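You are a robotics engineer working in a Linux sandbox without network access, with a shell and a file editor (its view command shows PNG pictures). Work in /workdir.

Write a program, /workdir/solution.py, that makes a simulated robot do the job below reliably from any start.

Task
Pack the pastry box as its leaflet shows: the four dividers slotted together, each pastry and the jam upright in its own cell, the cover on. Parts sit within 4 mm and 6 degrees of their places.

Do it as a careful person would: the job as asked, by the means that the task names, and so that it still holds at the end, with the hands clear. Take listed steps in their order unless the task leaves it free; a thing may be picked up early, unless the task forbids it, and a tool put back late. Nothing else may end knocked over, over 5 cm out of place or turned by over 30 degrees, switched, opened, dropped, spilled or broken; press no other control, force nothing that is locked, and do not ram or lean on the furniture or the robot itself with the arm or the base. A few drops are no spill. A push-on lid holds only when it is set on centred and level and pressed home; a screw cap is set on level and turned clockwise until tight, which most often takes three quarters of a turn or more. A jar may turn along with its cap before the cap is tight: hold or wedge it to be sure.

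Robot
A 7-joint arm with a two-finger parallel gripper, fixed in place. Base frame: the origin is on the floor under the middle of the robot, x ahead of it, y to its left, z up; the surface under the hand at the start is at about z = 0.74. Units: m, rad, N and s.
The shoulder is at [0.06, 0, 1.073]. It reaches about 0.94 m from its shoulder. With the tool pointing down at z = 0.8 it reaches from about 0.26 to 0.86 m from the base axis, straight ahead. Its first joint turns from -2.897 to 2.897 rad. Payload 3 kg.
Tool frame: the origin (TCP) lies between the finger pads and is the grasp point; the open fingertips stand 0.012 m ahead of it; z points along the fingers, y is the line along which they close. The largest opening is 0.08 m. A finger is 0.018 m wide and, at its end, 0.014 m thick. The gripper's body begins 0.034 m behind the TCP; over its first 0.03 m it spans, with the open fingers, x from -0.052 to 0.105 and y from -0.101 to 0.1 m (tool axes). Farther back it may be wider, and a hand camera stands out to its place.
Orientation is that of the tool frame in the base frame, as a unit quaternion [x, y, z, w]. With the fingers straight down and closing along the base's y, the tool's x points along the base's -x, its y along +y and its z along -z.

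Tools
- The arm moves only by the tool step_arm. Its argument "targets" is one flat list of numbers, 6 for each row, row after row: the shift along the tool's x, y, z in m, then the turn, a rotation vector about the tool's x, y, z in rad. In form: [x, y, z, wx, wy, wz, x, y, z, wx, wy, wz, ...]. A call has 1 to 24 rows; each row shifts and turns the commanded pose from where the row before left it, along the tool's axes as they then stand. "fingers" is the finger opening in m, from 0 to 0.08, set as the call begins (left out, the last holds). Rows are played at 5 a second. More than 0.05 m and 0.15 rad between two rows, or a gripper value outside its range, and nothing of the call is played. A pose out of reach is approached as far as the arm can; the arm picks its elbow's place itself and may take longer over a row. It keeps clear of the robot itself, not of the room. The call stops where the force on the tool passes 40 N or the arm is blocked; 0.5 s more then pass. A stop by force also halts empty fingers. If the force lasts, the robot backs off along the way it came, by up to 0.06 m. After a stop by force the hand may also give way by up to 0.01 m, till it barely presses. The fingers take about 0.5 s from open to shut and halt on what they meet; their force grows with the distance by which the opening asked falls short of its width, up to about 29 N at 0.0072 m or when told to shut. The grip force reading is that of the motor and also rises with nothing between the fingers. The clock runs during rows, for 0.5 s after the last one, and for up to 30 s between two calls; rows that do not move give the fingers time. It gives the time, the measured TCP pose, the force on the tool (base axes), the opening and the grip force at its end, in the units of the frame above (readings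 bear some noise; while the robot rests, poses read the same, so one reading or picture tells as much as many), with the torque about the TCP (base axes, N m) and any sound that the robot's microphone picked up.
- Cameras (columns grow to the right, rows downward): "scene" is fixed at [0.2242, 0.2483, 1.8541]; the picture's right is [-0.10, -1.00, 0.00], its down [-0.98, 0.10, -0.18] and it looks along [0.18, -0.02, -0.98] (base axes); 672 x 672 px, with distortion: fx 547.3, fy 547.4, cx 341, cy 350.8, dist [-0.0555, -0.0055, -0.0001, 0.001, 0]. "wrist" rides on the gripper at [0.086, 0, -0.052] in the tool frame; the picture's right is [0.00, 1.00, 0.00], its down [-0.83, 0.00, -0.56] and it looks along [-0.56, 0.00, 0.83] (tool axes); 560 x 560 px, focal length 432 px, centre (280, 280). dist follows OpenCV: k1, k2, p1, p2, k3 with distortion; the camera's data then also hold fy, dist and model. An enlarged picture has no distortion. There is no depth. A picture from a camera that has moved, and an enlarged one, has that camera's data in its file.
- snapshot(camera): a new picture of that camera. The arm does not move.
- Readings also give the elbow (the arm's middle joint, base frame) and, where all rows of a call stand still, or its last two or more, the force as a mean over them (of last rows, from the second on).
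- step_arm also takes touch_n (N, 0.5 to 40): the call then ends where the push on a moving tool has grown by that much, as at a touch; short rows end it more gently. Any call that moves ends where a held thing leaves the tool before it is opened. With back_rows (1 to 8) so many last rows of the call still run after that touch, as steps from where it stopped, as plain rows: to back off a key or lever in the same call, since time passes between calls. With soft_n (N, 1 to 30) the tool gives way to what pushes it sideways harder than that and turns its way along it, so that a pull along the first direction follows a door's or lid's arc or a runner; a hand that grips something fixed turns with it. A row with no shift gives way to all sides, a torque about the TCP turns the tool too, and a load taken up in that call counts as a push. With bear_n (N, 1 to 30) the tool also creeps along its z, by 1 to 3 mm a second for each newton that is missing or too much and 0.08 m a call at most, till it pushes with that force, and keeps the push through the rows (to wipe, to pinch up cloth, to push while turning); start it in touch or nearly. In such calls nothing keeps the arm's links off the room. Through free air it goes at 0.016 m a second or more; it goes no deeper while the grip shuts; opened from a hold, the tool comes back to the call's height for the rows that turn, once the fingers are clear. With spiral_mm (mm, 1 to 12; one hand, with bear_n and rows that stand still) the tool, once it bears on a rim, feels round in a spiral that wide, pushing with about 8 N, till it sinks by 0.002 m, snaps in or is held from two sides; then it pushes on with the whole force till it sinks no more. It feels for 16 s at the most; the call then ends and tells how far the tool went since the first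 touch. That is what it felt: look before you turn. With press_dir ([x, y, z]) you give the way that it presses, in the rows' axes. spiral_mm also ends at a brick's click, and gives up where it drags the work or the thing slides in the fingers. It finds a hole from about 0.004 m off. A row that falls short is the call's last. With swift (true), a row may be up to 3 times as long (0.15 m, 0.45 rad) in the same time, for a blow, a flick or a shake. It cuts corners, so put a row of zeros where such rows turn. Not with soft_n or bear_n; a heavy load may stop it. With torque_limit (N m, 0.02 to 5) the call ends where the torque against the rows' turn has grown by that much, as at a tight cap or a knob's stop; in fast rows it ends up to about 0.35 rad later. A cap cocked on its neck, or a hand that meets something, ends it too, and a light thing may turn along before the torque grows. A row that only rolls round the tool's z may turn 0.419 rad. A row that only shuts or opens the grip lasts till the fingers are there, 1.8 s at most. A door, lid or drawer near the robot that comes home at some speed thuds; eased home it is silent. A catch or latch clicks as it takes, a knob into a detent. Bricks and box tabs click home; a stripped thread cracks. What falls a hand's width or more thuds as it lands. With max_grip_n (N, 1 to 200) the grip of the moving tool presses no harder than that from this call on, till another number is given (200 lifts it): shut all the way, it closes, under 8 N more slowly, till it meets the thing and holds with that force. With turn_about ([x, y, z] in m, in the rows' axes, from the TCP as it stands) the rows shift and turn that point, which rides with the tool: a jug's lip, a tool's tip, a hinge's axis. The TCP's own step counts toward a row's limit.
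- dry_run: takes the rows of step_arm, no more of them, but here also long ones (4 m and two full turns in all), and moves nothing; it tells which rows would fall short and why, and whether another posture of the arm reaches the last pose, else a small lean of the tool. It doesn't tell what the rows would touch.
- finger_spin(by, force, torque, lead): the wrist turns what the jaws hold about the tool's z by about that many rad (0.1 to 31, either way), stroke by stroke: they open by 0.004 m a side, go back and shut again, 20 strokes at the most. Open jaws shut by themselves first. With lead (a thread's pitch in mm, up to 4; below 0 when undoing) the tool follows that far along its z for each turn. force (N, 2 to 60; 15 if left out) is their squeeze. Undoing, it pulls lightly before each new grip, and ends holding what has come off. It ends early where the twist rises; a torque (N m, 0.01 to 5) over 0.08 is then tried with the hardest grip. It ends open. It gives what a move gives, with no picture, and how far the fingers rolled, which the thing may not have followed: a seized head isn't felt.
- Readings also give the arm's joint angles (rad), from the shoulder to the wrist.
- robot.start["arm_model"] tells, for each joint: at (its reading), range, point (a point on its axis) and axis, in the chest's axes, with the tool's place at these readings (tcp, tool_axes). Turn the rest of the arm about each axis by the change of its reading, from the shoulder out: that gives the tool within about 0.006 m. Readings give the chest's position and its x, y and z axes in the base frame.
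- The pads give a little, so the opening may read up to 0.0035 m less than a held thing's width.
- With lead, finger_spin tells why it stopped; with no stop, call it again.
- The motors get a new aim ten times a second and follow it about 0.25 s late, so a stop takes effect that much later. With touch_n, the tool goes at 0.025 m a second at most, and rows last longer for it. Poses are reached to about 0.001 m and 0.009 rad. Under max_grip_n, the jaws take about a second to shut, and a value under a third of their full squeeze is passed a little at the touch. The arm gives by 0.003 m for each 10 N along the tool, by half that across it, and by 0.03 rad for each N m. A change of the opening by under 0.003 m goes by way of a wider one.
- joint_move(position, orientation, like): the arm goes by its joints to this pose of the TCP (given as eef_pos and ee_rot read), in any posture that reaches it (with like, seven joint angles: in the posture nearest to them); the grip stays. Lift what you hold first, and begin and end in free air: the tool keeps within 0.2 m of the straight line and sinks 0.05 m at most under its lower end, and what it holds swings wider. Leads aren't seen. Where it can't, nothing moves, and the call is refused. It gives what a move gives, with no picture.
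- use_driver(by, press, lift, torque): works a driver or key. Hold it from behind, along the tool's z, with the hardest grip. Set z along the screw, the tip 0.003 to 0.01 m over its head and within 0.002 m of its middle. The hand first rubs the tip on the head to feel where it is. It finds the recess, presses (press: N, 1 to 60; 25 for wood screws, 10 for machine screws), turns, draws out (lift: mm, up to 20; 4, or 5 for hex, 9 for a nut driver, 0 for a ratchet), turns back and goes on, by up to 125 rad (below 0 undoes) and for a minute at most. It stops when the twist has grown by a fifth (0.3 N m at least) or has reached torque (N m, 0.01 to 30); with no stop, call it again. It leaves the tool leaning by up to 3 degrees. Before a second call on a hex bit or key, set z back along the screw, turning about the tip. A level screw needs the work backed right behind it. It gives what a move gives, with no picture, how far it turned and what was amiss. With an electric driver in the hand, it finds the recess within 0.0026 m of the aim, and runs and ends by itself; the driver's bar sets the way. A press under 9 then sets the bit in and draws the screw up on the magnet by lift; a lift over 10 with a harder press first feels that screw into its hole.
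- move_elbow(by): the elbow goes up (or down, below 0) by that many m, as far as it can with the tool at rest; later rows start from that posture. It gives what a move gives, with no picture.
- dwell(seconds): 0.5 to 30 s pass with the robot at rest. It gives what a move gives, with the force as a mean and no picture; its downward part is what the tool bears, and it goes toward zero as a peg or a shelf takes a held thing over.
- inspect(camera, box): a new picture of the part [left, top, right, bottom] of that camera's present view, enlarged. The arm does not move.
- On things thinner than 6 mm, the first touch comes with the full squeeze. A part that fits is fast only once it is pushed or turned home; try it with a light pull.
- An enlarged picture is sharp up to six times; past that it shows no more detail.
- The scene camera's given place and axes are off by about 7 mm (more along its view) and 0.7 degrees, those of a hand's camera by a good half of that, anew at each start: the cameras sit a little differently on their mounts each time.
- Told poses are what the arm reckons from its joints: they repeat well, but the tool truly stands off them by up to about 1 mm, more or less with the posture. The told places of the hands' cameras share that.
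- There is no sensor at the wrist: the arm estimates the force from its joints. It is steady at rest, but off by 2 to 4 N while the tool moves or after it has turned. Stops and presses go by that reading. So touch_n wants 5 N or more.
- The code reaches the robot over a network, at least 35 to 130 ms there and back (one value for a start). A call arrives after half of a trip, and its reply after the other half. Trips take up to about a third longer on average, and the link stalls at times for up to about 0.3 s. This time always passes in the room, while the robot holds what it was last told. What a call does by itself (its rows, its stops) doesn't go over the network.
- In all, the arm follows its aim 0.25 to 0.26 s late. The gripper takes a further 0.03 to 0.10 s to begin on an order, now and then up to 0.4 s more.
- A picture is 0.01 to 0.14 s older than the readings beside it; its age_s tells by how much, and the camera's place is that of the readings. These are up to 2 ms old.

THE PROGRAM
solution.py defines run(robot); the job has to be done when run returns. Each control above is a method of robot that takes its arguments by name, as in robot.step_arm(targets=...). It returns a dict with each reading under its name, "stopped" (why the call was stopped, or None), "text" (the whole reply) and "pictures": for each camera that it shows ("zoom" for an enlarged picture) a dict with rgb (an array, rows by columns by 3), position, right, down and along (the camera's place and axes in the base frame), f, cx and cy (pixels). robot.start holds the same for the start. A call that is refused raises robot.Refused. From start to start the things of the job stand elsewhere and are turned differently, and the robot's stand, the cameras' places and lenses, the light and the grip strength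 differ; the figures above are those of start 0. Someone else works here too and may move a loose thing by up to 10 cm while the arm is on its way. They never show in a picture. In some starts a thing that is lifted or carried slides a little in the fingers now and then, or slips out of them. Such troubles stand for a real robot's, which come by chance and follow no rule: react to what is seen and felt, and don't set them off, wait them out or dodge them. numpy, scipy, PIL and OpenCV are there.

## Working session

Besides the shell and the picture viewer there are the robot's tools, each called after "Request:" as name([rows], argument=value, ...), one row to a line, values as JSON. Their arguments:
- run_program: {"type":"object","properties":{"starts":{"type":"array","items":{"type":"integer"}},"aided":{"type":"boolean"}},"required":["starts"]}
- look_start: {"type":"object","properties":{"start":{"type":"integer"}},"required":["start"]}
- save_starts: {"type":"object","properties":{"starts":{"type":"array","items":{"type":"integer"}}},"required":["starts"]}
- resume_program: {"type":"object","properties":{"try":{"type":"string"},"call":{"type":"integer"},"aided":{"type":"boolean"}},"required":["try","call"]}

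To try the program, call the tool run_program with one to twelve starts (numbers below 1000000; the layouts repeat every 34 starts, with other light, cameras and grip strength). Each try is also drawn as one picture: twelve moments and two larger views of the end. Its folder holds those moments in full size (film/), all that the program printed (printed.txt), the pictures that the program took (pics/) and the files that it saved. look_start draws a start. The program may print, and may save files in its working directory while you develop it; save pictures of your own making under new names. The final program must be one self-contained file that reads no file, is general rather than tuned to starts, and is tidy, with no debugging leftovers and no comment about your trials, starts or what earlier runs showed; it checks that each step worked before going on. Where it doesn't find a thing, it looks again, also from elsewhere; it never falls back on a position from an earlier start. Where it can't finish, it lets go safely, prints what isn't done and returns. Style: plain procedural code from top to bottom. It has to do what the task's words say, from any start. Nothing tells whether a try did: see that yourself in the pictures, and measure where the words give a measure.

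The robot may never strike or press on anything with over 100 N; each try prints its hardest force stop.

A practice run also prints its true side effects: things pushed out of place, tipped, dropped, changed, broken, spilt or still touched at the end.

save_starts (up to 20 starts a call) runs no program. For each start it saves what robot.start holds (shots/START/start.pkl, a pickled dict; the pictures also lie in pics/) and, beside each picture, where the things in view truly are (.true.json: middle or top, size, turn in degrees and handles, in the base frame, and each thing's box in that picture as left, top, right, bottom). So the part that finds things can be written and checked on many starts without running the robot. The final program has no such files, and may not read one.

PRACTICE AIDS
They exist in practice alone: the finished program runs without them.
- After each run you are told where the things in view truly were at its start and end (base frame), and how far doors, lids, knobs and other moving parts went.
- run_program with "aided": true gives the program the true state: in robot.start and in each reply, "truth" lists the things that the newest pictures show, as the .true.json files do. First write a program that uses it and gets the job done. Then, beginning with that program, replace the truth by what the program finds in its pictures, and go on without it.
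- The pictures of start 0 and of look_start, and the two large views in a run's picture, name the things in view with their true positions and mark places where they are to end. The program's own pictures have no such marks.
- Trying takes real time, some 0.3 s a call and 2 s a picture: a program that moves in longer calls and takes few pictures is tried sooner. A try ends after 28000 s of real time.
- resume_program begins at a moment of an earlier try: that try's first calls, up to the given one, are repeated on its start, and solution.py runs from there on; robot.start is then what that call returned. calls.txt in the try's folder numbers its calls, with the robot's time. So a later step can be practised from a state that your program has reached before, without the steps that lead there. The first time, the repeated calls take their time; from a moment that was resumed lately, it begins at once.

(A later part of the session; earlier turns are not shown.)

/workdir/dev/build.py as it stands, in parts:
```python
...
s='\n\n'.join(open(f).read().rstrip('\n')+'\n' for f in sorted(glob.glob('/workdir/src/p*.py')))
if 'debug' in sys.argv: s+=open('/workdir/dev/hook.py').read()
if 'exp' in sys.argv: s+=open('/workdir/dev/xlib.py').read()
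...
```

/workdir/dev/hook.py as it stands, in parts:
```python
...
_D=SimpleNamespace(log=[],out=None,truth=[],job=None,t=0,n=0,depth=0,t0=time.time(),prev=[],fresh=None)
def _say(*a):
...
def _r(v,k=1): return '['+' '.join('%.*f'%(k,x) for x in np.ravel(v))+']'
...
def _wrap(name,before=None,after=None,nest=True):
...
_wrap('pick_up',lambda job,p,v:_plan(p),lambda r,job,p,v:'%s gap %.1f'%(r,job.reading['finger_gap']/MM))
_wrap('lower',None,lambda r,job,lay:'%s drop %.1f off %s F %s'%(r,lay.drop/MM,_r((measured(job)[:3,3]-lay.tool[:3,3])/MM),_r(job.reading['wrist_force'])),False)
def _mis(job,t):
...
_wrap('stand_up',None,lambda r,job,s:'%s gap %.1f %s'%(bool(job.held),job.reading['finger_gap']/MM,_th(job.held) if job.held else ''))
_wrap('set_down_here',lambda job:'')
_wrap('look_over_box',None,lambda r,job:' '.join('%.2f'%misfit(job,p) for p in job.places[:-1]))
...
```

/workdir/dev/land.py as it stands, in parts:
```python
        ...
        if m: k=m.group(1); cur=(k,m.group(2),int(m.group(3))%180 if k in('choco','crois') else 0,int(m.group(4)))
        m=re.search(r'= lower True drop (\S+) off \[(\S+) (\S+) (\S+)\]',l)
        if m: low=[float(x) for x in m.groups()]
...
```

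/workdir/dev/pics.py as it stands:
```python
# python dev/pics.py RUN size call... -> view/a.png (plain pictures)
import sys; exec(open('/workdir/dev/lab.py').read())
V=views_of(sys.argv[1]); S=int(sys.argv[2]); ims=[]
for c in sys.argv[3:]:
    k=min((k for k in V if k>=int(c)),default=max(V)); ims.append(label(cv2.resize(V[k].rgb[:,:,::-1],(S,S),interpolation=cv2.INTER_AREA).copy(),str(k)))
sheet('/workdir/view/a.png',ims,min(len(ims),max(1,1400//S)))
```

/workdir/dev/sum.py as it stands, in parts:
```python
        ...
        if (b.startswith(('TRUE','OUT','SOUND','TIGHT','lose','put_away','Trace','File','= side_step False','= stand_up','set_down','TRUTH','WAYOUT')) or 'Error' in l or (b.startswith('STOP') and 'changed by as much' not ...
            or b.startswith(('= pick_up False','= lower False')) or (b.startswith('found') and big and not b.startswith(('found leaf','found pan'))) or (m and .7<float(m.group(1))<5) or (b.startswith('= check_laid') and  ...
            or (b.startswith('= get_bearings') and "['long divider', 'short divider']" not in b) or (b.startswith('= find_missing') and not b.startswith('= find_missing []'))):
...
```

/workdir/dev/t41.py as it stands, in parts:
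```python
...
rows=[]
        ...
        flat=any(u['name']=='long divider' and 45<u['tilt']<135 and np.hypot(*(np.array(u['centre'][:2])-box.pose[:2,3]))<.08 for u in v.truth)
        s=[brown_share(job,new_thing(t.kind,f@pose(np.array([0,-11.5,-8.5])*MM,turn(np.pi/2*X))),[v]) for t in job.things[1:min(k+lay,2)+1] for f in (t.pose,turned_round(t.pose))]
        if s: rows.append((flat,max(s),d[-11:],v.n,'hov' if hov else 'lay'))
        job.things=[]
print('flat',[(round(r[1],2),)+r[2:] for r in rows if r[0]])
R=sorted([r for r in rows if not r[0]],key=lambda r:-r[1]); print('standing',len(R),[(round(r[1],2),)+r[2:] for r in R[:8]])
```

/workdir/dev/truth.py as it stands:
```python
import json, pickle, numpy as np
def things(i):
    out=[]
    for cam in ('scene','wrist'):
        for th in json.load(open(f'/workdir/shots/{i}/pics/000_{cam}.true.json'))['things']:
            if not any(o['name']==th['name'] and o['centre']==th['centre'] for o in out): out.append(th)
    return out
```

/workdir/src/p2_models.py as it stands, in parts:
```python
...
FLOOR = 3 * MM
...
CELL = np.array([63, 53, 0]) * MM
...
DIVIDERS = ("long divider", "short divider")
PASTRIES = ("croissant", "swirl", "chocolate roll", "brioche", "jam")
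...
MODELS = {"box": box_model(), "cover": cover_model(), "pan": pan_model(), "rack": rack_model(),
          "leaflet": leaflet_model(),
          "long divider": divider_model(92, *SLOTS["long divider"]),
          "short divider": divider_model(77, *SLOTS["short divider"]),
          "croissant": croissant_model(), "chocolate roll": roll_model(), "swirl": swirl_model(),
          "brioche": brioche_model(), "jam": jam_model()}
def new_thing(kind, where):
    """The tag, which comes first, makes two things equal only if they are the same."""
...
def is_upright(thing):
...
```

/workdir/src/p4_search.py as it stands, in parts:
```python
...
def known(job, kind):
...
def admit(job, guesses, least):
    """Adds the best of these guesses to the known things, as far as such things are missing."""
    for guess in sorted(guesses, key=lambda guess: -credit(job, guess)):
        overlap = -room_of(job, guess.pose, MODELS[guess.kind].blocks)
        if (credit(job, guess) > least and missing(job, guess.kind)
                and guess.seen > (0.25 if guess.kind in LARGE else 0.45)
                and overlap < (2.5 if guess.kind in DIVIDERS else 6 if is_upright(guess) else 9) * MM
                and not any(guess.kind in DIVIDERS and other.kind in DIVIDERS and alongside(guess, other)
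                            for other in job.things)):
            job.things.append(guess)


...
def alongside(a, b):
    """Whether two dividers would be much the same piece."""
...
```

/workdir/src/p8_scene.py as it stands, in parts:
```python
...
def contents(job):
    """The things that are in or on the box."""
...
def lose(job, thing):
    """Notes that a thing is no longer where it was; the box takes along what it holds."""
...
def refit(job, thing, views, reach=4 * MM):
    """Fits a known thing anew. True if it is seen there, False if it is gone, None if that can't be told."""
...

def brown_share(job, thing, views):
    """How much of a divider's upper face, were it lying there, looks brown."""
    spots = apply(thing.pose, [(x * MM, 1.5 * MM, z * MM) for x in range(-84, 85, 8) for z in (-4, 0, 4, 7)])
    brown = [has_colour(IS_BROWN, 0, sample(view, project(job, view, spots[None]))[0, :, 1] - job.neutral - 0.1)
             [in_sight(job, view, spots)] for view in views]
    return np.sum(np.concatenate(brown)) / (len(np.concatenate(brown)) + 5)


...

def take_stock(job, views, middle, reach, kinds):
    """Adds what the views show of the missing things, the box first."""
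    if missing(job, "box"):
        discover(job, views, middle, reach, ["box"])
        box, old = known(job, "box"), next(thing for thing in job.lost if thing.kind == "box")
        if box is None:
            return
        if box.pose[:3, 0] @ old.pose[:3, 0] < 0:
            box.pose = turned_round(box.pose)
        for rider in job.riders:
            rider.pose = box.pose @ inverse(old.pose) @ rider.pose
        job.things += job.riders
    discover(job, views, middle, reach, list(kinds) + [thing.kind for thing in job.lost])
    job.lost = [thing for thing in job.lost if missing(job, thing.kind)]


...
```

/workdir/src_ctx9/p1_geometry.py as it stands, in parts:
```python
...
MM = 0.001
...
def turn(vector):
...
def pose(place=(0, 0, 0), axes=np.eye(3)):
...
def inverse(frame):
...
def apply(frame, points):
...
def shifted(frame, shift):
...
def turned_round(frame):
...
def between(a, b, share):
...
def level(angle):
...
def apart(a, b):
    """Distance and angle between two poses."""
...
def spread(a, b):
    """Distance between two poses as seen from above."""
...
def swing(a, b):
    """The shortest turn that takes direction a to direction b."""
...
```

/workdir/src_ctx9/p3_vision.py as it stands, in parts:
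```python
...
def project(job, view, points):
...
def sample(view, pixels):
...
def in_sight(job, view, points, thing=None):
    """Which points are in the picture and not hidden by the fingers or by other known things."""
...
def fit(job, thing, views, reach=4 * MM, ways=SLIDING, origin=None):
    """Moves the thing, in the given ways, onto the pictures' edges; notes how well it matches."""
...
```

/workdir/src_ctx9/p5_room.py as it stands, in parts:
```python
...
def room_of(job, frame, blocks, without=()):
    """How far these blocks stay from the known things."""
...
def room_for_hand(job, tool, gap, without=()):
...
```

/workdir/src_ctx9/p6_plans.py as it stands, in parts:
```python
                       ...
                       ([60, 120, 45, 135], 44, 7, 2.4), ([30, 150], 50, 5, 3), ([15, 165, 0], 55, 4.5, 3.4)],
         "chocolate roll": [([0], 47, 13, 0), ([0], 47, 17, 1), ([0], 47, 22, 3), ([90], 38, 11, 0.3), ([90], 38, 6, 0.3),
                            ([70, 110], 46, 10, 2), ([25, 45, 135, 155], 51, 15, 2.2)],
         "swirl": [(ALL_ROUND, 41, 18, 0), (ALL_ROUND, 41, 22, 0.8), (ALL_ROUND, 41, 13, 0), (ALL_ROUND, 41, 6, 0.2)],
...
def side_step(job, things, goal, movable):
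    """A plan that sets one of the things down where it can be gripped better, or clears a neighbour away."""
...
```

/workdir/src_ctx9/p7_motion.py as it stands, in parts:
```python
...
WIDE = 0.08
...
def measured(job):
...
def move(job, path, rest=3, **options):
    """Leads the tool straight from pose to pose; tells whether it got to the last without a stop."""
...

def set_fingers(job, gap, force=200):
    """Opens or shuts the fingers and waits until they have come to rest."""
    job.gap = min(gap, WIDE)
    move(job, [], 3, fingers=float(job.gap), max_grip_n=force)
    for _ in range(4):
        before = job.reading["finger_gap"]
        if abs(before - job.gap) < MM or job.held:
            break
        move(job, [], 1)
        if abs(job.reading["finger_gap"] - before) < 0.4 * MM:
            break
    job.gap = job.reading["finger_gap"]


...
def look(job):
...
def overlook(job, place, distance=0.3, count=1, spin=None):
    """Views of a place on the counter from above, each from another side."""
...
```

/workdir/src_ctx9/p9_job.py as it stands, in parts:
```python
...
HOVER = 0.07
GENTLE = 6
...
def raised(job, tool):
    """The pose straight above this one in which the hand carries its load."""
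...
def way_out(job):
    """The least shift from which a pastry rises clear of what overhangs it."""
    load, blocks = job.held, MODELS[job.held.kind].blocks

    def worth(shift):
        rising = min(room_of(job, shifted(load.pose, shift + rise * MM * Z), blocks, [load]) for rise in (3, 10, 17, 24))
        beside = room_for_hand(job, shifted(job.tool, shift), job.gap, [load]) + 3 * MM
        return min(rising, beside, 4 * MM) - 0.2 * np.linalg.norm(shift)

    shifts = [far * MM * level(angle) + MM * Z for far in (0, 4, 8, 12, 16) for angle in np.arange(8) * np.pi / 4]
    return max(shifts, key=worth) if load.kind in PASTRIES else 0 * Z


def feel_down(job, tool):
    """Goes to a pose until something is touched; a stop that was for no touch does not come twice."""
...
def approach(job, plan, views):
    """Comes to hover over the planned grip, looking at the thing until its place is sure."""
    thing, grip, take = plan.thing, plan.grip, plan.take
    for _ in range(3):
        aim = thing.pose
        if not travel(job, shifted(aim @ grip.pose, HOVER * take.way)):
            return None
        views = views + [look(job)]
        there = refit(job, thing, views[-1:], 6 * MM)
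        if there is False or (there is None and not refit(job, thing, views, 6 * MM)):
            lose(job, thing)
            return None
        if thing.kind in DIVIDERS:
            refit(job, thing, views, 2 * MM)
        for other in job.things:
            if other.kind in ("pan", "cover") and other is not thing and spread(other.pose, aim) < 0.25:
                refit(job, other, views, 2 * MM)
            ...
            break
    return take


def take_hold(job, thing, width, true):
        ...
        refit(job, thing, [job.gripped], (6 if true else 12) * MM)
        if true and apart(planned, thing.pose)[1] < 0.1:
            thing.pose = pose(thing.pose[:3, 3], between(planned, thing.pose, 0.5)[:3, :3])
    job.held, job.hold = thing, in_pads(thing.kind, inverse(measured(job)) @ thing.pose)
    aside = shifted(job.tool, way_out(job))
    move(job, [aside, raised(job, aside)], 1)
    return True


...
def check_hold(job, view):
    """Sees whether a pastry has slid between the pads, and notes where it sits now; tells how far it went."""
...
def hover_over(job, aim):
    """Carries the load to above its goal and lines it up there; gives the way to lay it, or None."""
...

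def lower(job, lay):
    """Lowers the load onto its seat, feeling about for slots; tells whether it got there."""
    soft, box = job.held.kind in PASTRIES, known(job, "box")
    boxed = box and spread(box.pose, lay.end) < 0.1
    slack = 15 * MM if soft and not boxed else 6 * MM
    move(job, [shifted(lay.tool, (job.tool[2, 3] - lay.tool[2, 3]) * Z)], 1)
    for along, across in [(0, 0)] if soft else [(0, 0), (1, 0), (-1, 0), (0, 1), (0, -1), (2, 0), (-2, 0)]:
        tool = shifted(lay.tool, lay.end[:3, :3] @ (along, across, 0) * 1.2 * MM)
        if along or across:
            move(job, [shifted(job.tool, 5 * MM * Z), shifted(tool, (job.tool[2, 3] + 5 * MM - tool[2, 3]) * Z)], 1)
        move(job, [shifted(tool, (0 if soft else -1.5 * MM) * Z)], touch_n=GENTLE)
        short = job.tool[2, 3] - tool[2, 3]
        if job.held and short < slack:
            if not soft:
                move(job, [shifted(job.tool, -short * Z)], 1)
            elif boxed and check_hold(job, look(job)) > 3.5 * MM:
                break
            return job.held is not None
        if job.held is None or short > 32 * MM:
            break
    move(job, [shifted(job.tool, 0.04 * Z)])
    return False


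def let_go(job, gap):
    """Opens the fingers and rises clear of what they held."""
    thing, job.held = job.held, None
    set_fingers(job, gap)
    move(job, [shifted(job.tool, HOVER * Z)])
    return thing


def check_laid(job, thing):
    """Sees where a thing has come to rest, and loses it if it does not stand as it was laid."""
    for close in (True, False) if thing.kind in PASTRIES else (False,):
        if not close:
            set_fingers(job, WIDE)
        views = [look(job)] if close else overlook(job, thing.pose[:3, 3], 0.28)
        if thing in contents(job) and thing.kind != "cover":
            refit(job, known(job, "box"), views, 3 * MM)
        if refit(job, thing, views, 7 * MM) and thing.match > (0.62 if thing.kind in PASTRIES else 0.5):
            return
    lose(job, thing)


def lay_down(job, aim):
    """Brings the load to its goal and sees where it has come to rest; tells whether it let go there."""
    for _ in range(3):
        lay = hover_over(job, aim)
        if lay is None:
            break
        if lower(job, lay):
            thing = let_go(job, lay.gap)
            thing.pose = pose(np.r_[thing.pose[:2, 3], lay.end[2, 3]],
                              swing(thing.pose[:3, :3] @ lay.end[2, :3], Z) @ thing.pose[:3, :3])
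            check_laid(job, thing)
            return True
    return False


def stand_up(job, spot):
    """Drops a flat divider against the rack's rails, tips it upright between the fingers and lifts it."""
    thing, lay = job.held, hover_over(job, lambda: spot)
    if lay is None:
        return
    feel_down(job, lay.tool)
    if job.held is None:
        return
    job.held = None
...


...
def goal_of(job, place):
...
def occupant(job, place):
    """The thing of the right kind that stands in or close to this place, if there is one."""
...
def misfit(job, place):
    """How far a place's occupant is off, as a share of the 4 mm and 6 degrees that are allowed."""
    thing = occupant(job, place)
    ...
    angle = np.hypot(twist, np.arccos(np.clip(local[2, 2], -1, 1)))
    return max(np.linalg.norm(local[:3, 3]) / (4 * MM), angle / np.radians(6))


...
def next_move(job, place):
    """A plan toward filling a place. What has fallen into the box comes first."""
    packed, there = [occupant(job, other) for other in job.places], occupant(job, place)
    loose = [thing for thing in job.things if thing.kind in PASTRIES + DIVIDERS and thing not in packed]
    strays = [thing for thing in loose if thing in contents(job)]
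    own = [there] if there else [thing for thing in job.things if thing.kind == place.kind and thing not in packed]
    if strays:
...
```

View /workdir/view/a.png

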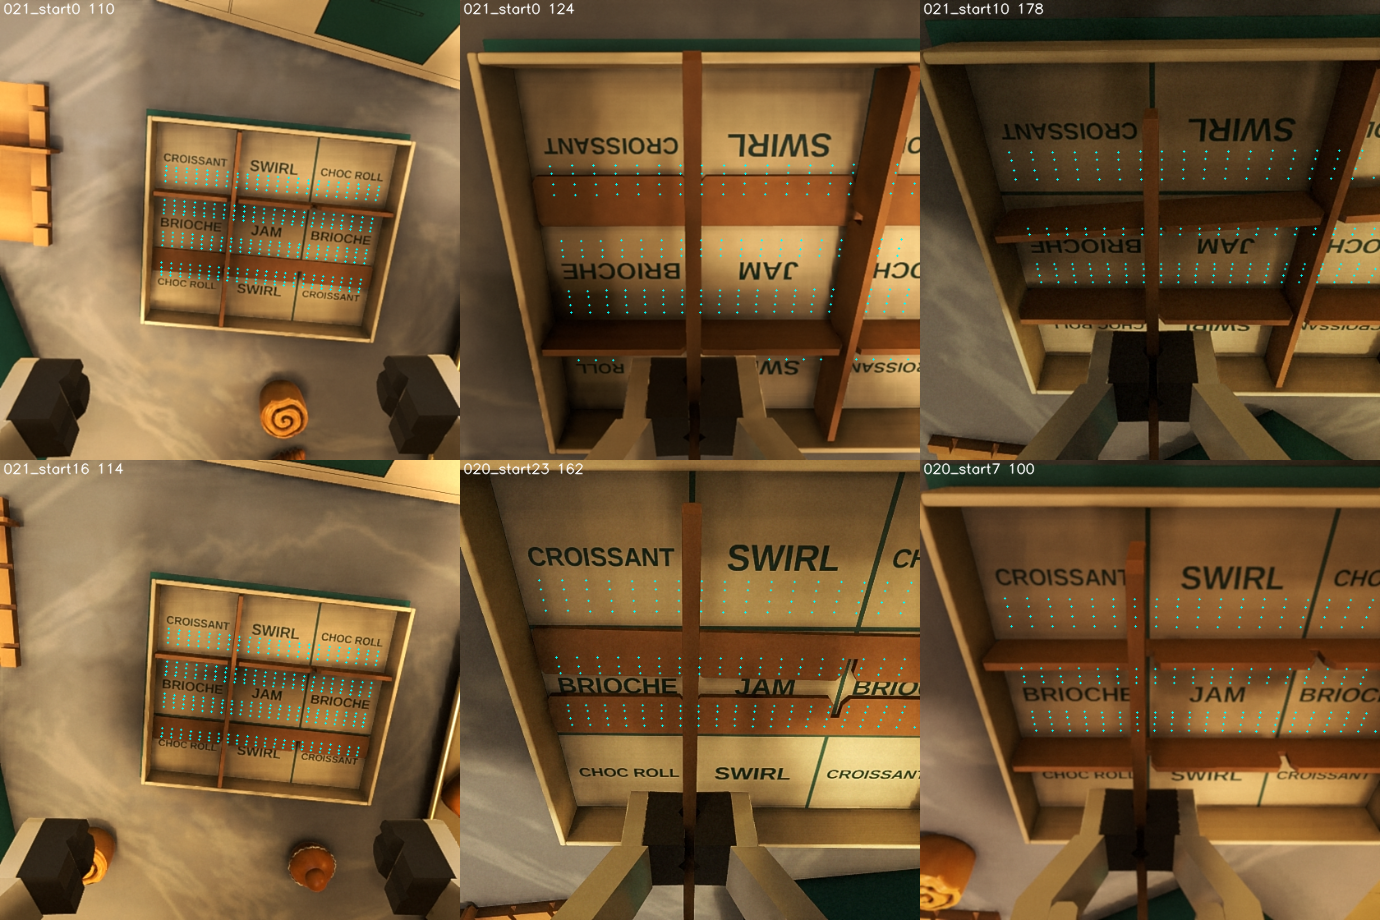

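```bash
cd /workdir && python - <<'EOF'
import sys; sys.path.insert(0,'dev'); from ed import *
between('src/p8_scene.py','def brown_share(','def take_stock(','''def brown_rows(job, view):
    """How far from the box's middle line rows of its floor are brown that should be bare."""
    ys, xs = np.arange(-60, 61, 2) * MM, np.arange(-84, 85, 8) * MM
    spots = apply(known(job, "box").pose, [[(x, y, FLOOR + 3 * MM) for x in xs] for y in ys])
    clear = in_sight(job, view, spots.reshape(-1, 3)).reshape(len(ys), -1)
    red = sample(view, project(job, view, spots))[..., 1]
    brown = clear & (red > np.percentile(red[clear], 30) + 0.15) if clear.any() else clear
    return ys[brown.sum(1) > 2 + 0.5 * clear.sum(1)]


''')
sub('dev/t41.py',"""        s=[brown_share(job,new_thing(t.kind,f@pose(np.array([0,-11.5,-8.5])*MM,turn(np.pi/2*X))),[v]) for t in job.things[1:min(k+lay,2)+1] for f in (t.pose,turned_round(t.pose))]
        if s: rows.append((flat,max(s),d[-11:],v.n,'hov' if hov else 'lay'))
""","""        R=brown_rows(job,v); s=[]
        for t in job.things[1:min(k+lay,2)+1]:
            P0=t.pose; fit(job,t,[v],2*MM); l=inverse(P0)@t.pose; s.append((round(float(t.match),2),round(float(t.seen),2),round(float(np.abs(apply(l,[(-.0315,0,0),(.0315,0,0)])[:,1]).max()/MM),1),int((np.abs(R-apply(inverse(box.pose),P0[:3,3])[1])<.026).sum()))); t.pose=P0
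        for q in s: rows.append((flat,q,d[-11:],v.n,'hov' if hov else 'lay'))
""","""print('flat',[(round(r[1],2),)+r[2:] for r in rows if r[0]])
R=sorted([r for r in rows if not r[0]],key=lambda r:-r[1]); print('standing',len(R),[(round(r[1],2),)+r[2:] for r in R[:8]])
""","""print('flat',[r[1:] for r in rows if r[0]])
for w in ('hov','lay'):
  S=[r for r in rows if not r[0] and r[4]==w]; print(w,len(S),'match',np.percentile([r[1][0] for r in S],[1,5,50]),'off',np.percentile([r[1][2] for r in S],[50,90,99]))
  for key in (lambda r:r[1][0],lambda r:-r[1][2],lambda r:-r[1][3]): print('   ',[r[1:4] for r in sorted(S,key=key)[:5]])
""")
EOF
python dev/t41.py 020 021
```

```text
flat [((0.31, 0.7, 0.7, 5), '020_start23', 162, 'hov'), ((0.35, 0.78, 2.7, 11), '020_start23', 162, 'hov'), ((0.52, 0.92, 0.1, 8), '020_start23', 170, 'lay'), ((0.43, 0.9, 0.8, 10), '020_start23', 170, 'lay'), ((0.4, 0.6, 0.7, 5), '020_start23', 184, 'hov'), ((0.45, 0.69, 2.4, 11), '020_start23', 184, 'hov'), ((0.63, 0.88, 0.6, 9), '020_start23', 194, 'lay'), ((0.39, 0.87, 0.6, 10), '020_start23', 194, 'lay'), ((0.7, 0.91, 0.5, 1), '/021_start0', 110, 'lay'), ((0.37, 0.98, 3.8, 6), '/021_start0', 110, 'lay'), ((0.75, 0.5, 0.4, 1), '/021_start0', 124, 'hov'), ((0.32, 0.7, 0.3, 7), '/021_start0', 124, 'hov'), ((0.78, 0.95, 0.4, 1), '/021_start0', 132, 'lay'), ((0.43, 0.86, 0.9, 8), '/021_start0', 132, 'lay'), ((0.81, 0.9, 0.2, 2), '021_start16', 114, 'lay'), ((0.41, 0.9, 0.9, 6), '021_start16', 114, 'lay'), ((0.63, 0.51, 0.3, 1), '021_start16', 130, 'hov'), ((0.29, 0.67, 0.9, 3), '021_start16', 130, 'hov'), ((0.8, 0.93, 0.1, 2), '021_start16', 138, 'lay'), ((0.4, 0.94, 0.9, 6), '021_start16', 138, 'lay')]
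hov 103 match [0.5104 0.58   0.68  ] off [0.4   0.78  1.298]
    [((0.48, 0.68, 0.8, 2), '021_start10', 178), ((0.51, 0.68, 0.7, 0), '021_start10', 161), ((0.53, 0.68, 1.7, 2), '021_start10', 221), ((0.55, 0.74, 0.4, 1), '021_start23', 145), ((0.57, 0.7, 0.3, 1), '021_start14', 127)]
    [((0.53, 0.68, 1.7, 2), '021_start10', 221), ((0.71, 0.72, 1.3, 1), '021_start19', 143), ((0.67, 0.83, 1.2, 1), '021_start19', 82), ((0.62, 0.79, 1.1, 2), '021_start19', 106), ((0.6, 0.7, 0.9, 2), '/020_start0', 96)]
    [((0.62, 0.76, 0.3, 11), '021_start11', 106), ((0.78, 0.77, 0.4, 2), '/020_start0', 96), ((0.6, 0.7, 0.9, 2), '/020_start0', 96), ((0.75, 0.72, 0.7, 2), '020_start10', 122), ((0.79, 0.66, 0.6, 2), '020_start10', 150)]
lay 115 match [0.68 0.7  0.77] off [0.4   0.7   1.258]
    [((0.61, 0.88, 0.1, 1), '020_start23', 110), ((0.68, 0.88, 0.0, 1), '/020_start8', 58), ((0.68, 0.88, 0.1, 1), '021_start12', 82), ((0.69, 0.95, 0.2, 0), '020_start10', 158), ((0.69, 0.88, 0.1, 1), '021_start10', 107)]
    [((0.75, 0.85, 1.7, 1), '021_start16', 90), ((0.75, 0.86, 1.3, 1), '/020_start3', 88), ((0.86, 0.85, 1.0, 0), '/020_start0', 82), ((0.79, 0.9, 0.9, 1), '021_start10', 235), ((0.71, 0.88, 0.9, 1), '021_start19', 90)]
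    [((0.79, 0.87, 0.7, 16), '021_start11', 70), ((0.7, 0.88, 0.4, 14), '/020_start7', 64), ((0.76, 0.88, 0.2, 2), '020_start23', 67), ((0.87, 0.88, 0.3, 2), '/020_start4', 69), ((0.87, 0.92, 0.1, 2), '/020_start7', 110)]
```

```bash
cd /workdir && python dev/pics.py 021_start11 460 70 106 && cp view/a.png view/b.png && python dev/pics.py 020_start7 460 64 && python -c "
import cv2,numpy as np
cv2.imwrite('/workdir/view/a.png',np.hstack([cv2.imread('/workdir/view/b.png'),cv2.imread('/workdir/view/a.png')]))"
```

```text
(no output)
```

View /workdir/view/a.png

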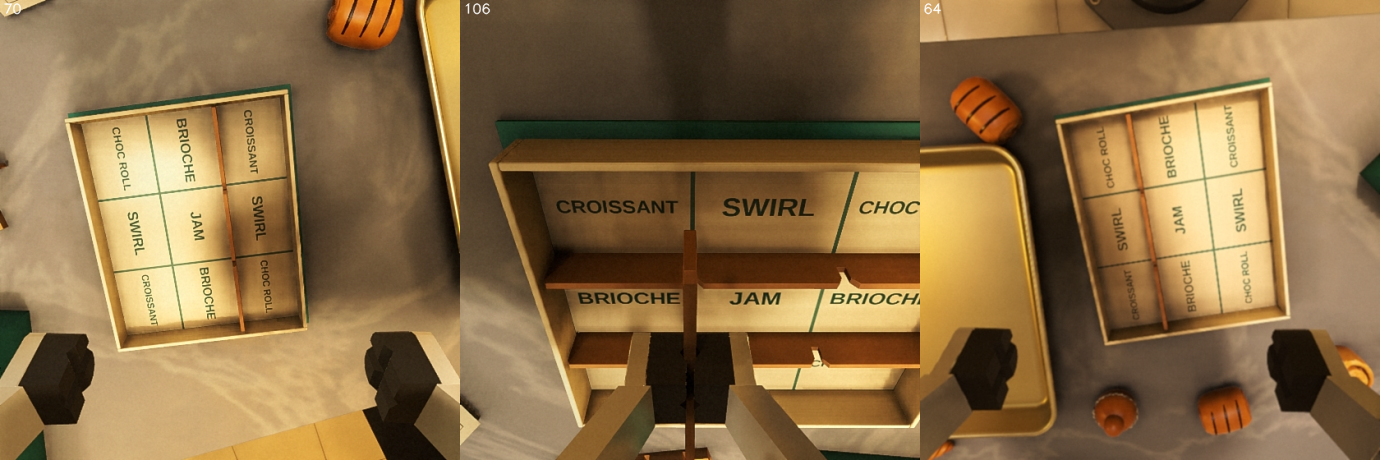

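```bash
cd /workdir && python - <<'EOF'
import sys; sys.path.insert(0,'dev'); from ed import *
between('src/p8_scene.py','def brown_rows(','def take_stock(','''def fallen_twin(job, thing, views):
    """The flat divider that best fits the views where a standing one is thought to be."""
    start, fits = thing.pose, []
    for frame, aside in itertools.product((start, turned_round(start)), (-11.5, -4)):
        thing.pose = frame @ pose(np.array([0, aside, -8.5]) * MM, turn(np.pi / 2 * X))
        fit(job, thing, views, 6 * MM)
        fits.append((thing.match, thing.pose))
    thing.pose = start
    return max(fits, key=lambda fit: fit[0])


''')
sub('dev/t41.py',"R=brown_rows(job,v); s=[]","s=[]","int((np.abs(R-apply(inverse(box.pose),P0[:3,3])[1])<.026).sum()))); t.pose=P0","0)); t.pose=P0; s[-1]=s[-1][:3]+(round(float(fallen_twin(job,t,[v])[0]),2),)","lambda r:-r[1][2],lambda r:-r[1][3])","lambda r:r[1][0]-r[1][3],lambda r:-r[1][3])")
EOF
python dev/t41.py 020 021
```

```text
flat [((0.31, 0.7, 0.7, 0.75), '020_start23', 162, 'hov'), ((0.35, 0.78, 2.7, 0.68), '020_start23', 162, 'hov'), ((0.52, 0.92, 0.1, 0.74), '020_start23', 170, 'lay'), ((0.43, 0.9, 0.8, 0.8), '020_start23', 170, 'lay'), ((0.4, 0.6, 0.7, 0.74), '020_start23', 184, 'hov'), ((0.45, 0.69, 2.4, 0.63), '020_start23', 184, 'hov'), ((0.63, 0.88, 0.6, 0.77), '020_start23', 194, 'lay'), ((0.39, 0.87, 0.6, 0.8), '020_start23', 194, 'lay'), ((0.7, 0.91, 0.5, 0.7), '/021_start0', 110, 'lay'), ((0.37, 0.98, 3.8, 0.81), '/021_start0', 110, 'lay'), ((0.75, 0.5, 0.4, 0.58), '/021_start0', 124, 'hov'), ((0.32, 0.7, 0.3, 0.75), '/021_start0', 124, 'hov'), ((0.78, 0.95, 0.4, 0.74), '/021_start0', 132, 'lay'), ((0.43, 0.86, 0.9, 0.74), '/021_start0', 132, 'lay'), ((0.81, 0.9, 0.2, 0.74), '021_start16', 114, 'lay'), ((0.41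, 0.9, 0.9, 0.81), '021_start16', 114, 'lay'), ((0.63, 0.51, 0.3, 0.68), '021_start16', 130, 'hov'), ((0.29, 0.67, 0.9, 0.64), '021_start16', 130, 'hov'), ((0.8, 0.93, 0.1, 0.81), '021_start16', 138, 'lay'), ((0.4, 0.94, 0.9, 0.82), '021_start16', 138, 'lay')]
hov 103 match [0.5104 0.58   0.68  ] off [0.4   0.78  1.298]
    [((0.48, 0.68, 0.8, 0.62), '021_start10', 178), ((0.51, 0.68, 0.7, 0.55), '021_start10', 161), ((0.53, 0.68, 1.7, 0.65), '021_start10', 221), ((0.55, 0.74, 0.4, 0.63), '021_start23', 145), ((0.57, 0.7, 0.3, 0.56), '021_start14', 127)]
    [((0.48, 0.68, 0.8, 0.62), '021_start10', 178), ((0.53, 0.68, 1.7, 0.65), '021_start10', 221), ((0.55, 0.74, 0.4, 0.63), '021_start23', 145), ((0.66, 0.7, 0.4, 0.72), '021_start15', 124), ((0.66, 0.72, 0.2, 0.71), '020_start17', 127)]
    [((0.75, 0.71, 0.5, 0.72), '021_start11', 131), ((0.66, 0.7, 0.4, 0.72), '021_start15', 124), ((0.66, 0.72, 0.2, 0.71), '020_start17', 127), ((0.76, 0.7, 0.7, 0.71), '021_start11', 131), ((0.69, 0.81, 0.7, 0.69), '021_start15', 96)]
lay 115 match [0.68 0.7  0.77] off [0.4   0.7   1.258]
    [((0.61, 0.88, 0.1, 0.6), '020_start23', 110), ((0.68, 0.88, 0.0, 0.65), '/020_start8', 58), ((0.68, 0.88, 0.1, 0.68), '021_start12', 82), ((0.69, 0.95, 0.2, 0.71), '020_start10', 158), ((0.69, 0.88, 0.1, 0.65), '021_start10', 107)]
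    [((0.71, 0.93, 0.4, 0.78), '/020_start0', 129), ((0.7, 0.93, 0.5, 0.75), '/020_start0', 129), ((0.76, 0.88, 0.2, 0.81), '020_start23', 67), ((0.76, 0.85, 0.4, 0.81), '021_start23', 153), ((0.69, 0.95, 0.2, 0.71), '020_start10', 158)]
    [((0.76, 0.88, 0.2, 0.81), '020_start23', 67), ((0.8, 0.89, 0.6, 0.81), '021_start19', 153), ((0.76, 0.85, 0.4, 0.81), '021_start23', 153), ((0.8, 0.86, 0.4, 0.8), '021_start15', 134), ((0.78, 0.88, 0.3, 0.8), '021_start23', 65)]
```

```bash
cd /workdir && grep -h "TRUE" runs/0{1[5-9],2}*_*/debug.txt 2>/dev/null | grep -v "tilt" | awk '{n=$(NF-1); if (n>25 && n<130) print $4,$5,$6}' | sed 's/ now.*//' | sort | uniq -c; grep "TRUE pastry box" runs/*/debug.txt | cut -c1-140 | head; ls runs | tail -30 | tr '\n' ' '
```

```text
      4 long divider
      1 mini chocolate roll
      3 mini cinnamon swirl
      3 mini croissant
      2 pastry box
      2 short divider
runs/012_start2/debug.txt:137  274   TRUE pastry box now [0.428, 0.413, 0.752] -44.0 0 nearest old 3 mm
runs/012_start5/debug.txt:142  273   TRUE pastry box now [0.293, 0.451, 0.752] 70.0 0 nearest old 4 mm
runs/012_start9/debug.txt:137  271   TRUE pastry box now [0.43, 0.36, 0.752] -42.0 0 nearest old 4 mm
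runs/015_start13/debug.txt:126  247   TRUE pastry box now [0.522, 0.366, 0.752] -32.0 0 nearest old 3 mm
runs/020_start10/debug.txt:254  514   TRUE pastry box now [0.319, 0.485, 0.752] 58.0 0 nearest old 3 mm
runs/020_start23/debug.txt:277  494     TRUE pastry box now [0.399, 0.361, 0.752] -146.0 0 nearest old 4 mm
runs/020_start23/debug.txt:280  496     TRUE pastry box now [0.395, 0.358, 0.779] -147.0 15 nearest old 27 mm
runs/020_start23/debug.txt:281  499   TRUE pastry box now [0.587, 0.485, 0.779] -141.0 15 nearest old 227 mm
runs/020_start23/debug.txt:286  505   TRUE pastry box now [0.591, 0.49, 0.752] -141.0 0 nearest old 28 mm
runs/020_start23/debug.txt:303  533     TRUE pastry box now [0.59, 0.484, 0.781] -143.0 16 nearest old 4 mm
016_start125 016_start23 016_start57 016_start91 017_start23 017_start57 017_start91 018_start2 018_start36 019_start1 020_start0 020_start10 020_start17 020_start23 020_start3 020_start4 020_start7 020_start8 021_start0 021_start10 021_start11 021_start12 021_start14 021_start15 021_start16 021_start18 021_start19 021_start23 021_start3 021_start4 
```

```bash
cd /workdir && python - <<'EOF'
import sys; sys.path.insert(0,'dev'); from ed import *
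between('src/p8_scene.py','def fallen_twin(','def take_stock(','''def check_dividers(job, views):
    """Loses the dividers in the box that no longer stand where they were set."""
    for thing in contents(job):
        if thing.kind in DIVIDERS and is_upright(thing):
            start = thing.pose
            fit(job, thing, views, 2 * MM).pose = start
            if thing.seen > 0.5 and thing.match < 0.58:
                lose(job, thing)


''')
sub('src/p4_search.py','''        overlap = -room_of(job, guess.pose, MODELS[guess.kind].blocks)
''','''        mates = [other for other in job.things if guess.kind in DIVIDERS and other.kind in DIVIDERS]
        overlap = -room_of(job, guess.pose, MODELS[guess.kind].blocks, mates)
''','''                and not any(guess.kind in DIVIDERS and other.kind in DIVIDERS and alongside(guess, other)
                            for other in job.things)):''','''                and not any(alongside(guess, other) for other in mates)):''')
sub('src/p6_plans.py','''[([0], 47, 13, 0), ([0], 47, 17, 1), ([0], 47, 22, 3), ([90], 38, 11, 0.3), ([90], 38, 6, 0.3),
                            ([70, 110]''','''[([90], 38, 11, 0), ([90], 38, 6, 0), ([0], 47, 13, 0.8), ([0], 47, 17, 1.5),
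                            ([0], 47, 22.6, 1.9), ([70, 110]''')
sub('src/p7_motion.py','''def set_fingers(''','''def line_up(job, tool):
    """Comes to rest at a pose close by, more exactly than a single move does."""
    for _ in range(4):
        move(job, [tool])
        if spread(measured(job), tool) < 0.3 * MM:
            break


def set_fingers(''')
sub('src/p9_job.py','''        if thing.kind in DIVIDERS:
            refit(job, thing, views, 2 * MM)
''','''        refit(job, thing, views, 2 * MM)
''','''        if true and apart(planned, thing.pose)[1] < 0.1:
            thing.pose = pose(thing.pose[:3, 3], between(planned, thing.pose, 0.5)[:3, :3])
''','''        far, angle = apart(planned, thing.pose)
        if true and far < 4.5 * MM and angle < 0.1:
            line = measured(job)[:3, 1]
            middle = planned[:3, 3] + line * (line @ (measured(job) - planned)[:3, 3])
            thing.pose = pose(middle, between(planned, thing.pose, 0.5)[:3, :3])
''','''    aside = shifted(job.tool, way_out(job))
    move(job, [aside, raised(job, aside)], 1)
''','''    loose = shifted(job.tool, 2 * MM * Z)
    aside = shifted(loose, way_out(job))
    move(job, [loose, aside, raised(job, aside)], 1)
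''','''[far * MM * level(angle) + MM * Z for far''','''[far * MM * level(angle) for far''','''for rise in (3, 10, 17, 24))
        beside = room_for_hand(job, shifted(job.tool, shift), job.gap, [load]) + 3 * MM''','''for rise in (4, 11, 18, 25))
        beside = room_for_hand(job, shifted(job.tool, shift + 2 * MM * Z), job.gap, [load]) + 3 * MM''')
between('src/p9_job.py','def lower(job','def let_go(','''def lower(job, lay):
    """Lowers a pastry to where it is let go; tells whether it got there without sliding."""
    box = known(job, "box")
    boxed = box and spread(box.pose, lay.end) < 0.1
    move(job, [shifted(lay.tool, (job.tool[2, 3] - lay.tool[2, 3]) * Z)], 1)
    feel_down(job, lay.tool)
    if job.held is None or job.tool[2, 3] - lay.tool[2, 3] > (6 if boxed else 15) * MM:
        return False
    return not boxed or check_hold(job, look(job)) < 3.5 * MM


def ease_in(job, lay):
    """Eases a divider or the cover onto its seat, feeling about where it meets an edge; tells whether it got there."""
    height = 27 * MM
    if not feel_down(job, shifted(lay.tool, height * Z)):
        return False
    for along, across in ((0, 0), (1, 0), (-1, 0), (0, 1), (0, -1), (2, 0), (-2, 0)):
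        seat = shifted(lay.tool, lay.end[:3, :3] @ (along, across, 0) * 1.2 * MM)
        line_up(job, shifted(seat, height * Z))
        move(job, [shifted(seat, rise * Z) for rise in np.arange(-1.5 * MM, height, 2.5 * MM)[::-1]], touch_n=GENTLE)
        short = job.tool[2, 3] - seat[2, 3]
        if job.held is None or short < 5 * MM:
            move(job, [shifted(job.tool, -short * Z)], 1)
            return job.held is not None
        height = short + 4 * MM
        move(job, [shifted(job.tool, 4 * MM * Z)], 1)
    return False


''')
between('src/p9_job.py','def check_laid(','def stand_up(','''def check_laid(job, thing):
    """Sees where a thing has come to rest, and loses it if it does not stand as it was laid."""
    def stands(views, reach):
        if thing in contents(job) and thing.kind != "cover":
            refit(job, known(job, "box"), views, 3 * MM)
        return refit(job, thing, views, reach) and thing.match > (0.62 if thing.kind in PASTRIES else 0.5)

    there = thing.kind != "cover" and stands([look(job)], (2 if thing.kind in DIVIDERS else 7) * MM)
    if there and thing.kind in PASTRIES:
        return
    set_fingers(job, WIDE)
    views = overlook(job, thing.pose[:3, 3], 0.28)
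    if not (there or stands(views, 7 * MM)):
        lose(job, thing)
    if thing.kind in DIVIDERS and known(job, "box"):
        refit(job, known(job, "box"), views, 3 * MM)
        check_dividers(job, views)


def lay_down(job, aim):
    """Brings the load to its goal and sees where it has come to rest; tells whether it let go there."""
    for _ in range(3):
        lay = hover_over(job, aim)
        if lay is None:
            break
        if (lower if job.held.kind in PASTRIES else ease_in)(job, lay):
            thing = let_go(job, lay.gap)
            thing.pose = pose(np.r_[thing.pose[:2, 3], lay.end[2, 3]],
                              swing(thing.pose[:3, :3] @ lay.end[2, :3], Z) @ thing.pose[:3, :3])
            check_laid(job, thing)
            return True
        move(job, [raised(job, job.tool) if job.held else shifted(job.tool, HOVER * Z)])
    return False


''')
sub('src/p9_job.py','''    return max(np.linalg.norm(local[:3, 3]) / (4 * MM), angle / np.radians(6))
''','''    slots = abs(local[1, 3]) + twist * CELL[0] / 2 if thing.kind == "long divider" else 0
    return max(np.linalg.norm(local[:3, 3]) / (4 * MM), angle / np.radians(6), slots / (1.5 * MM))
''','''    """How far a place's occupant is off, as a share of the 4 mm and 6 degrees that are allowed."""''',
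'''    """How far a place's occupant is off, as a share of the 4 mm and 6 degrees that are allowed,
    or for a long divider of the play that the slots of the short ones leave."""''',
'''    """A plan toward filling a place. What has fallen into the box comes first."""
    packed, there = [occupant(job, other) for other in job.places], occupant(job, place)
    loose = [thing for thing in job.things if thing.kind in PASTRIES + DIVIDERS and thing not in packed]
    strays = [thing for thing in loose if thing in contents(job)]
''','''    """A plan toward filling a place. What is in the way in the box, or has fallen into it, comes first."""
    packed, there = [occupant(job, other) for other in job.places], occupant(job, place)
    loose = [thing for thing in job.things if thing.kind in PASTRIES + DIVIDERS and thing not in packed]
    if place.kind == "long divider" and (across := [thing for thing in contents(job) if thing.kind == "short divider"]):
        return side_step(job, across, None, loose)
    strays = sorted((thing for thing in loose if thing in contents(job)), key=lambda thing: spread(thing.pose, goal_of(job, place)))
''')
sub('dev/hook.py',"_wrap('lower',None,","for _n in ('lower','ease_in'): _wrap(_n,None,","_wrap('set_down_here'","""def line_up(job,tool,f=line_up):
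    a=measured(job)[:2,3]-tool[:2,3]; n=_D.n; f(job,tool); _say('line_up',_D.n-n,_r(a/MM),_r((measured(job)[:2,3]-tool[:2,3])/MM))
def check_dividers(job,views,f=check_dividers):
    T=[t for t in contents(job) if t.kind in DIVIDERS]; f(job,views); _say('dividers',' '.join('%.2f/%.2f'%(t.match,t.seen) for t in T))
_wrap('set_down_here'""")
sub('dev/sum.py',"'= lower False')","'= lower False','= ease_in False')")
sub('dev/land.py',"= lower True","= (?:lower|ease_in) True")
EOF
python dev/build.py debug; python dev/t7.py 2>&1 | tail -40 | cut -c1-200
```

```text
2098 lines
```

```bash
cd /workdir && cat dev/t7.py; free -m; nproc
```

```text
exec(open('dev/lab.py').read()); exec(open('dev/truth.py').read())
def desc(p):
    g=p.grip; st=posture(p.thing.pose@g.pose); tip=apply(g.pose,7*MM*Z)
    return '%s%s r%.2f c%.1f u%d tip%d ac%d lean%d gap%d'%('' if p.spot is None else 'PARK ',p.thing.kind[:5],np.hypot(p.thing.pose[0,3]-.06,p.thing.pose[1,3]),p.cost,round(tip[0]/MM),round(tip[2]/MM-5),round(np.degrees(bearing(g.pose[:3,1])))%180,np.degrees(np.linalg.norm(st[4:])),p.take.gap/MM)
for i in map(int,sys.argv[1:]):
    T=true_things([t for t in things(i) if not(t['name']=='leaflet' and t['centre'][0]<0.3 and t['centre'][1]>.9)])
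    job=SimpleNamespace(things=T,table=.74,held=None,places=places_in_box()); box=known(job,'box'); job.side=bearing(box.pose[:3,3]-SHOULDER); out=[]; t0=time.time()
    for place in job.places:
        for k in range(4):
            if not [t for t in T if t.kind==place.kind and t not in contents(job)]: break
            p=next_move(job,place)
            if p is None:
                t=[t for t in T if t.kind==place.kind and t not in contents(job)][0]; out.append('NONE '+t.kind); t.pose=goal_of(job,place); break
            if p.spot is not None or p.cost>3.2: out.append(desc(p))
            if p.spot is None or is_flat(p.thing): p.thing.pose=goal_of(job,place); break
            p.thing.pose=p.spot
    print(i,'%.0fs'%(time.time()-t0),' | '.join(out),flush=True)
               total        used        free      shared  buff/cache   available
Mem:            3984         363        2985          13         864        3621
Swap:              0           0           0
2
```

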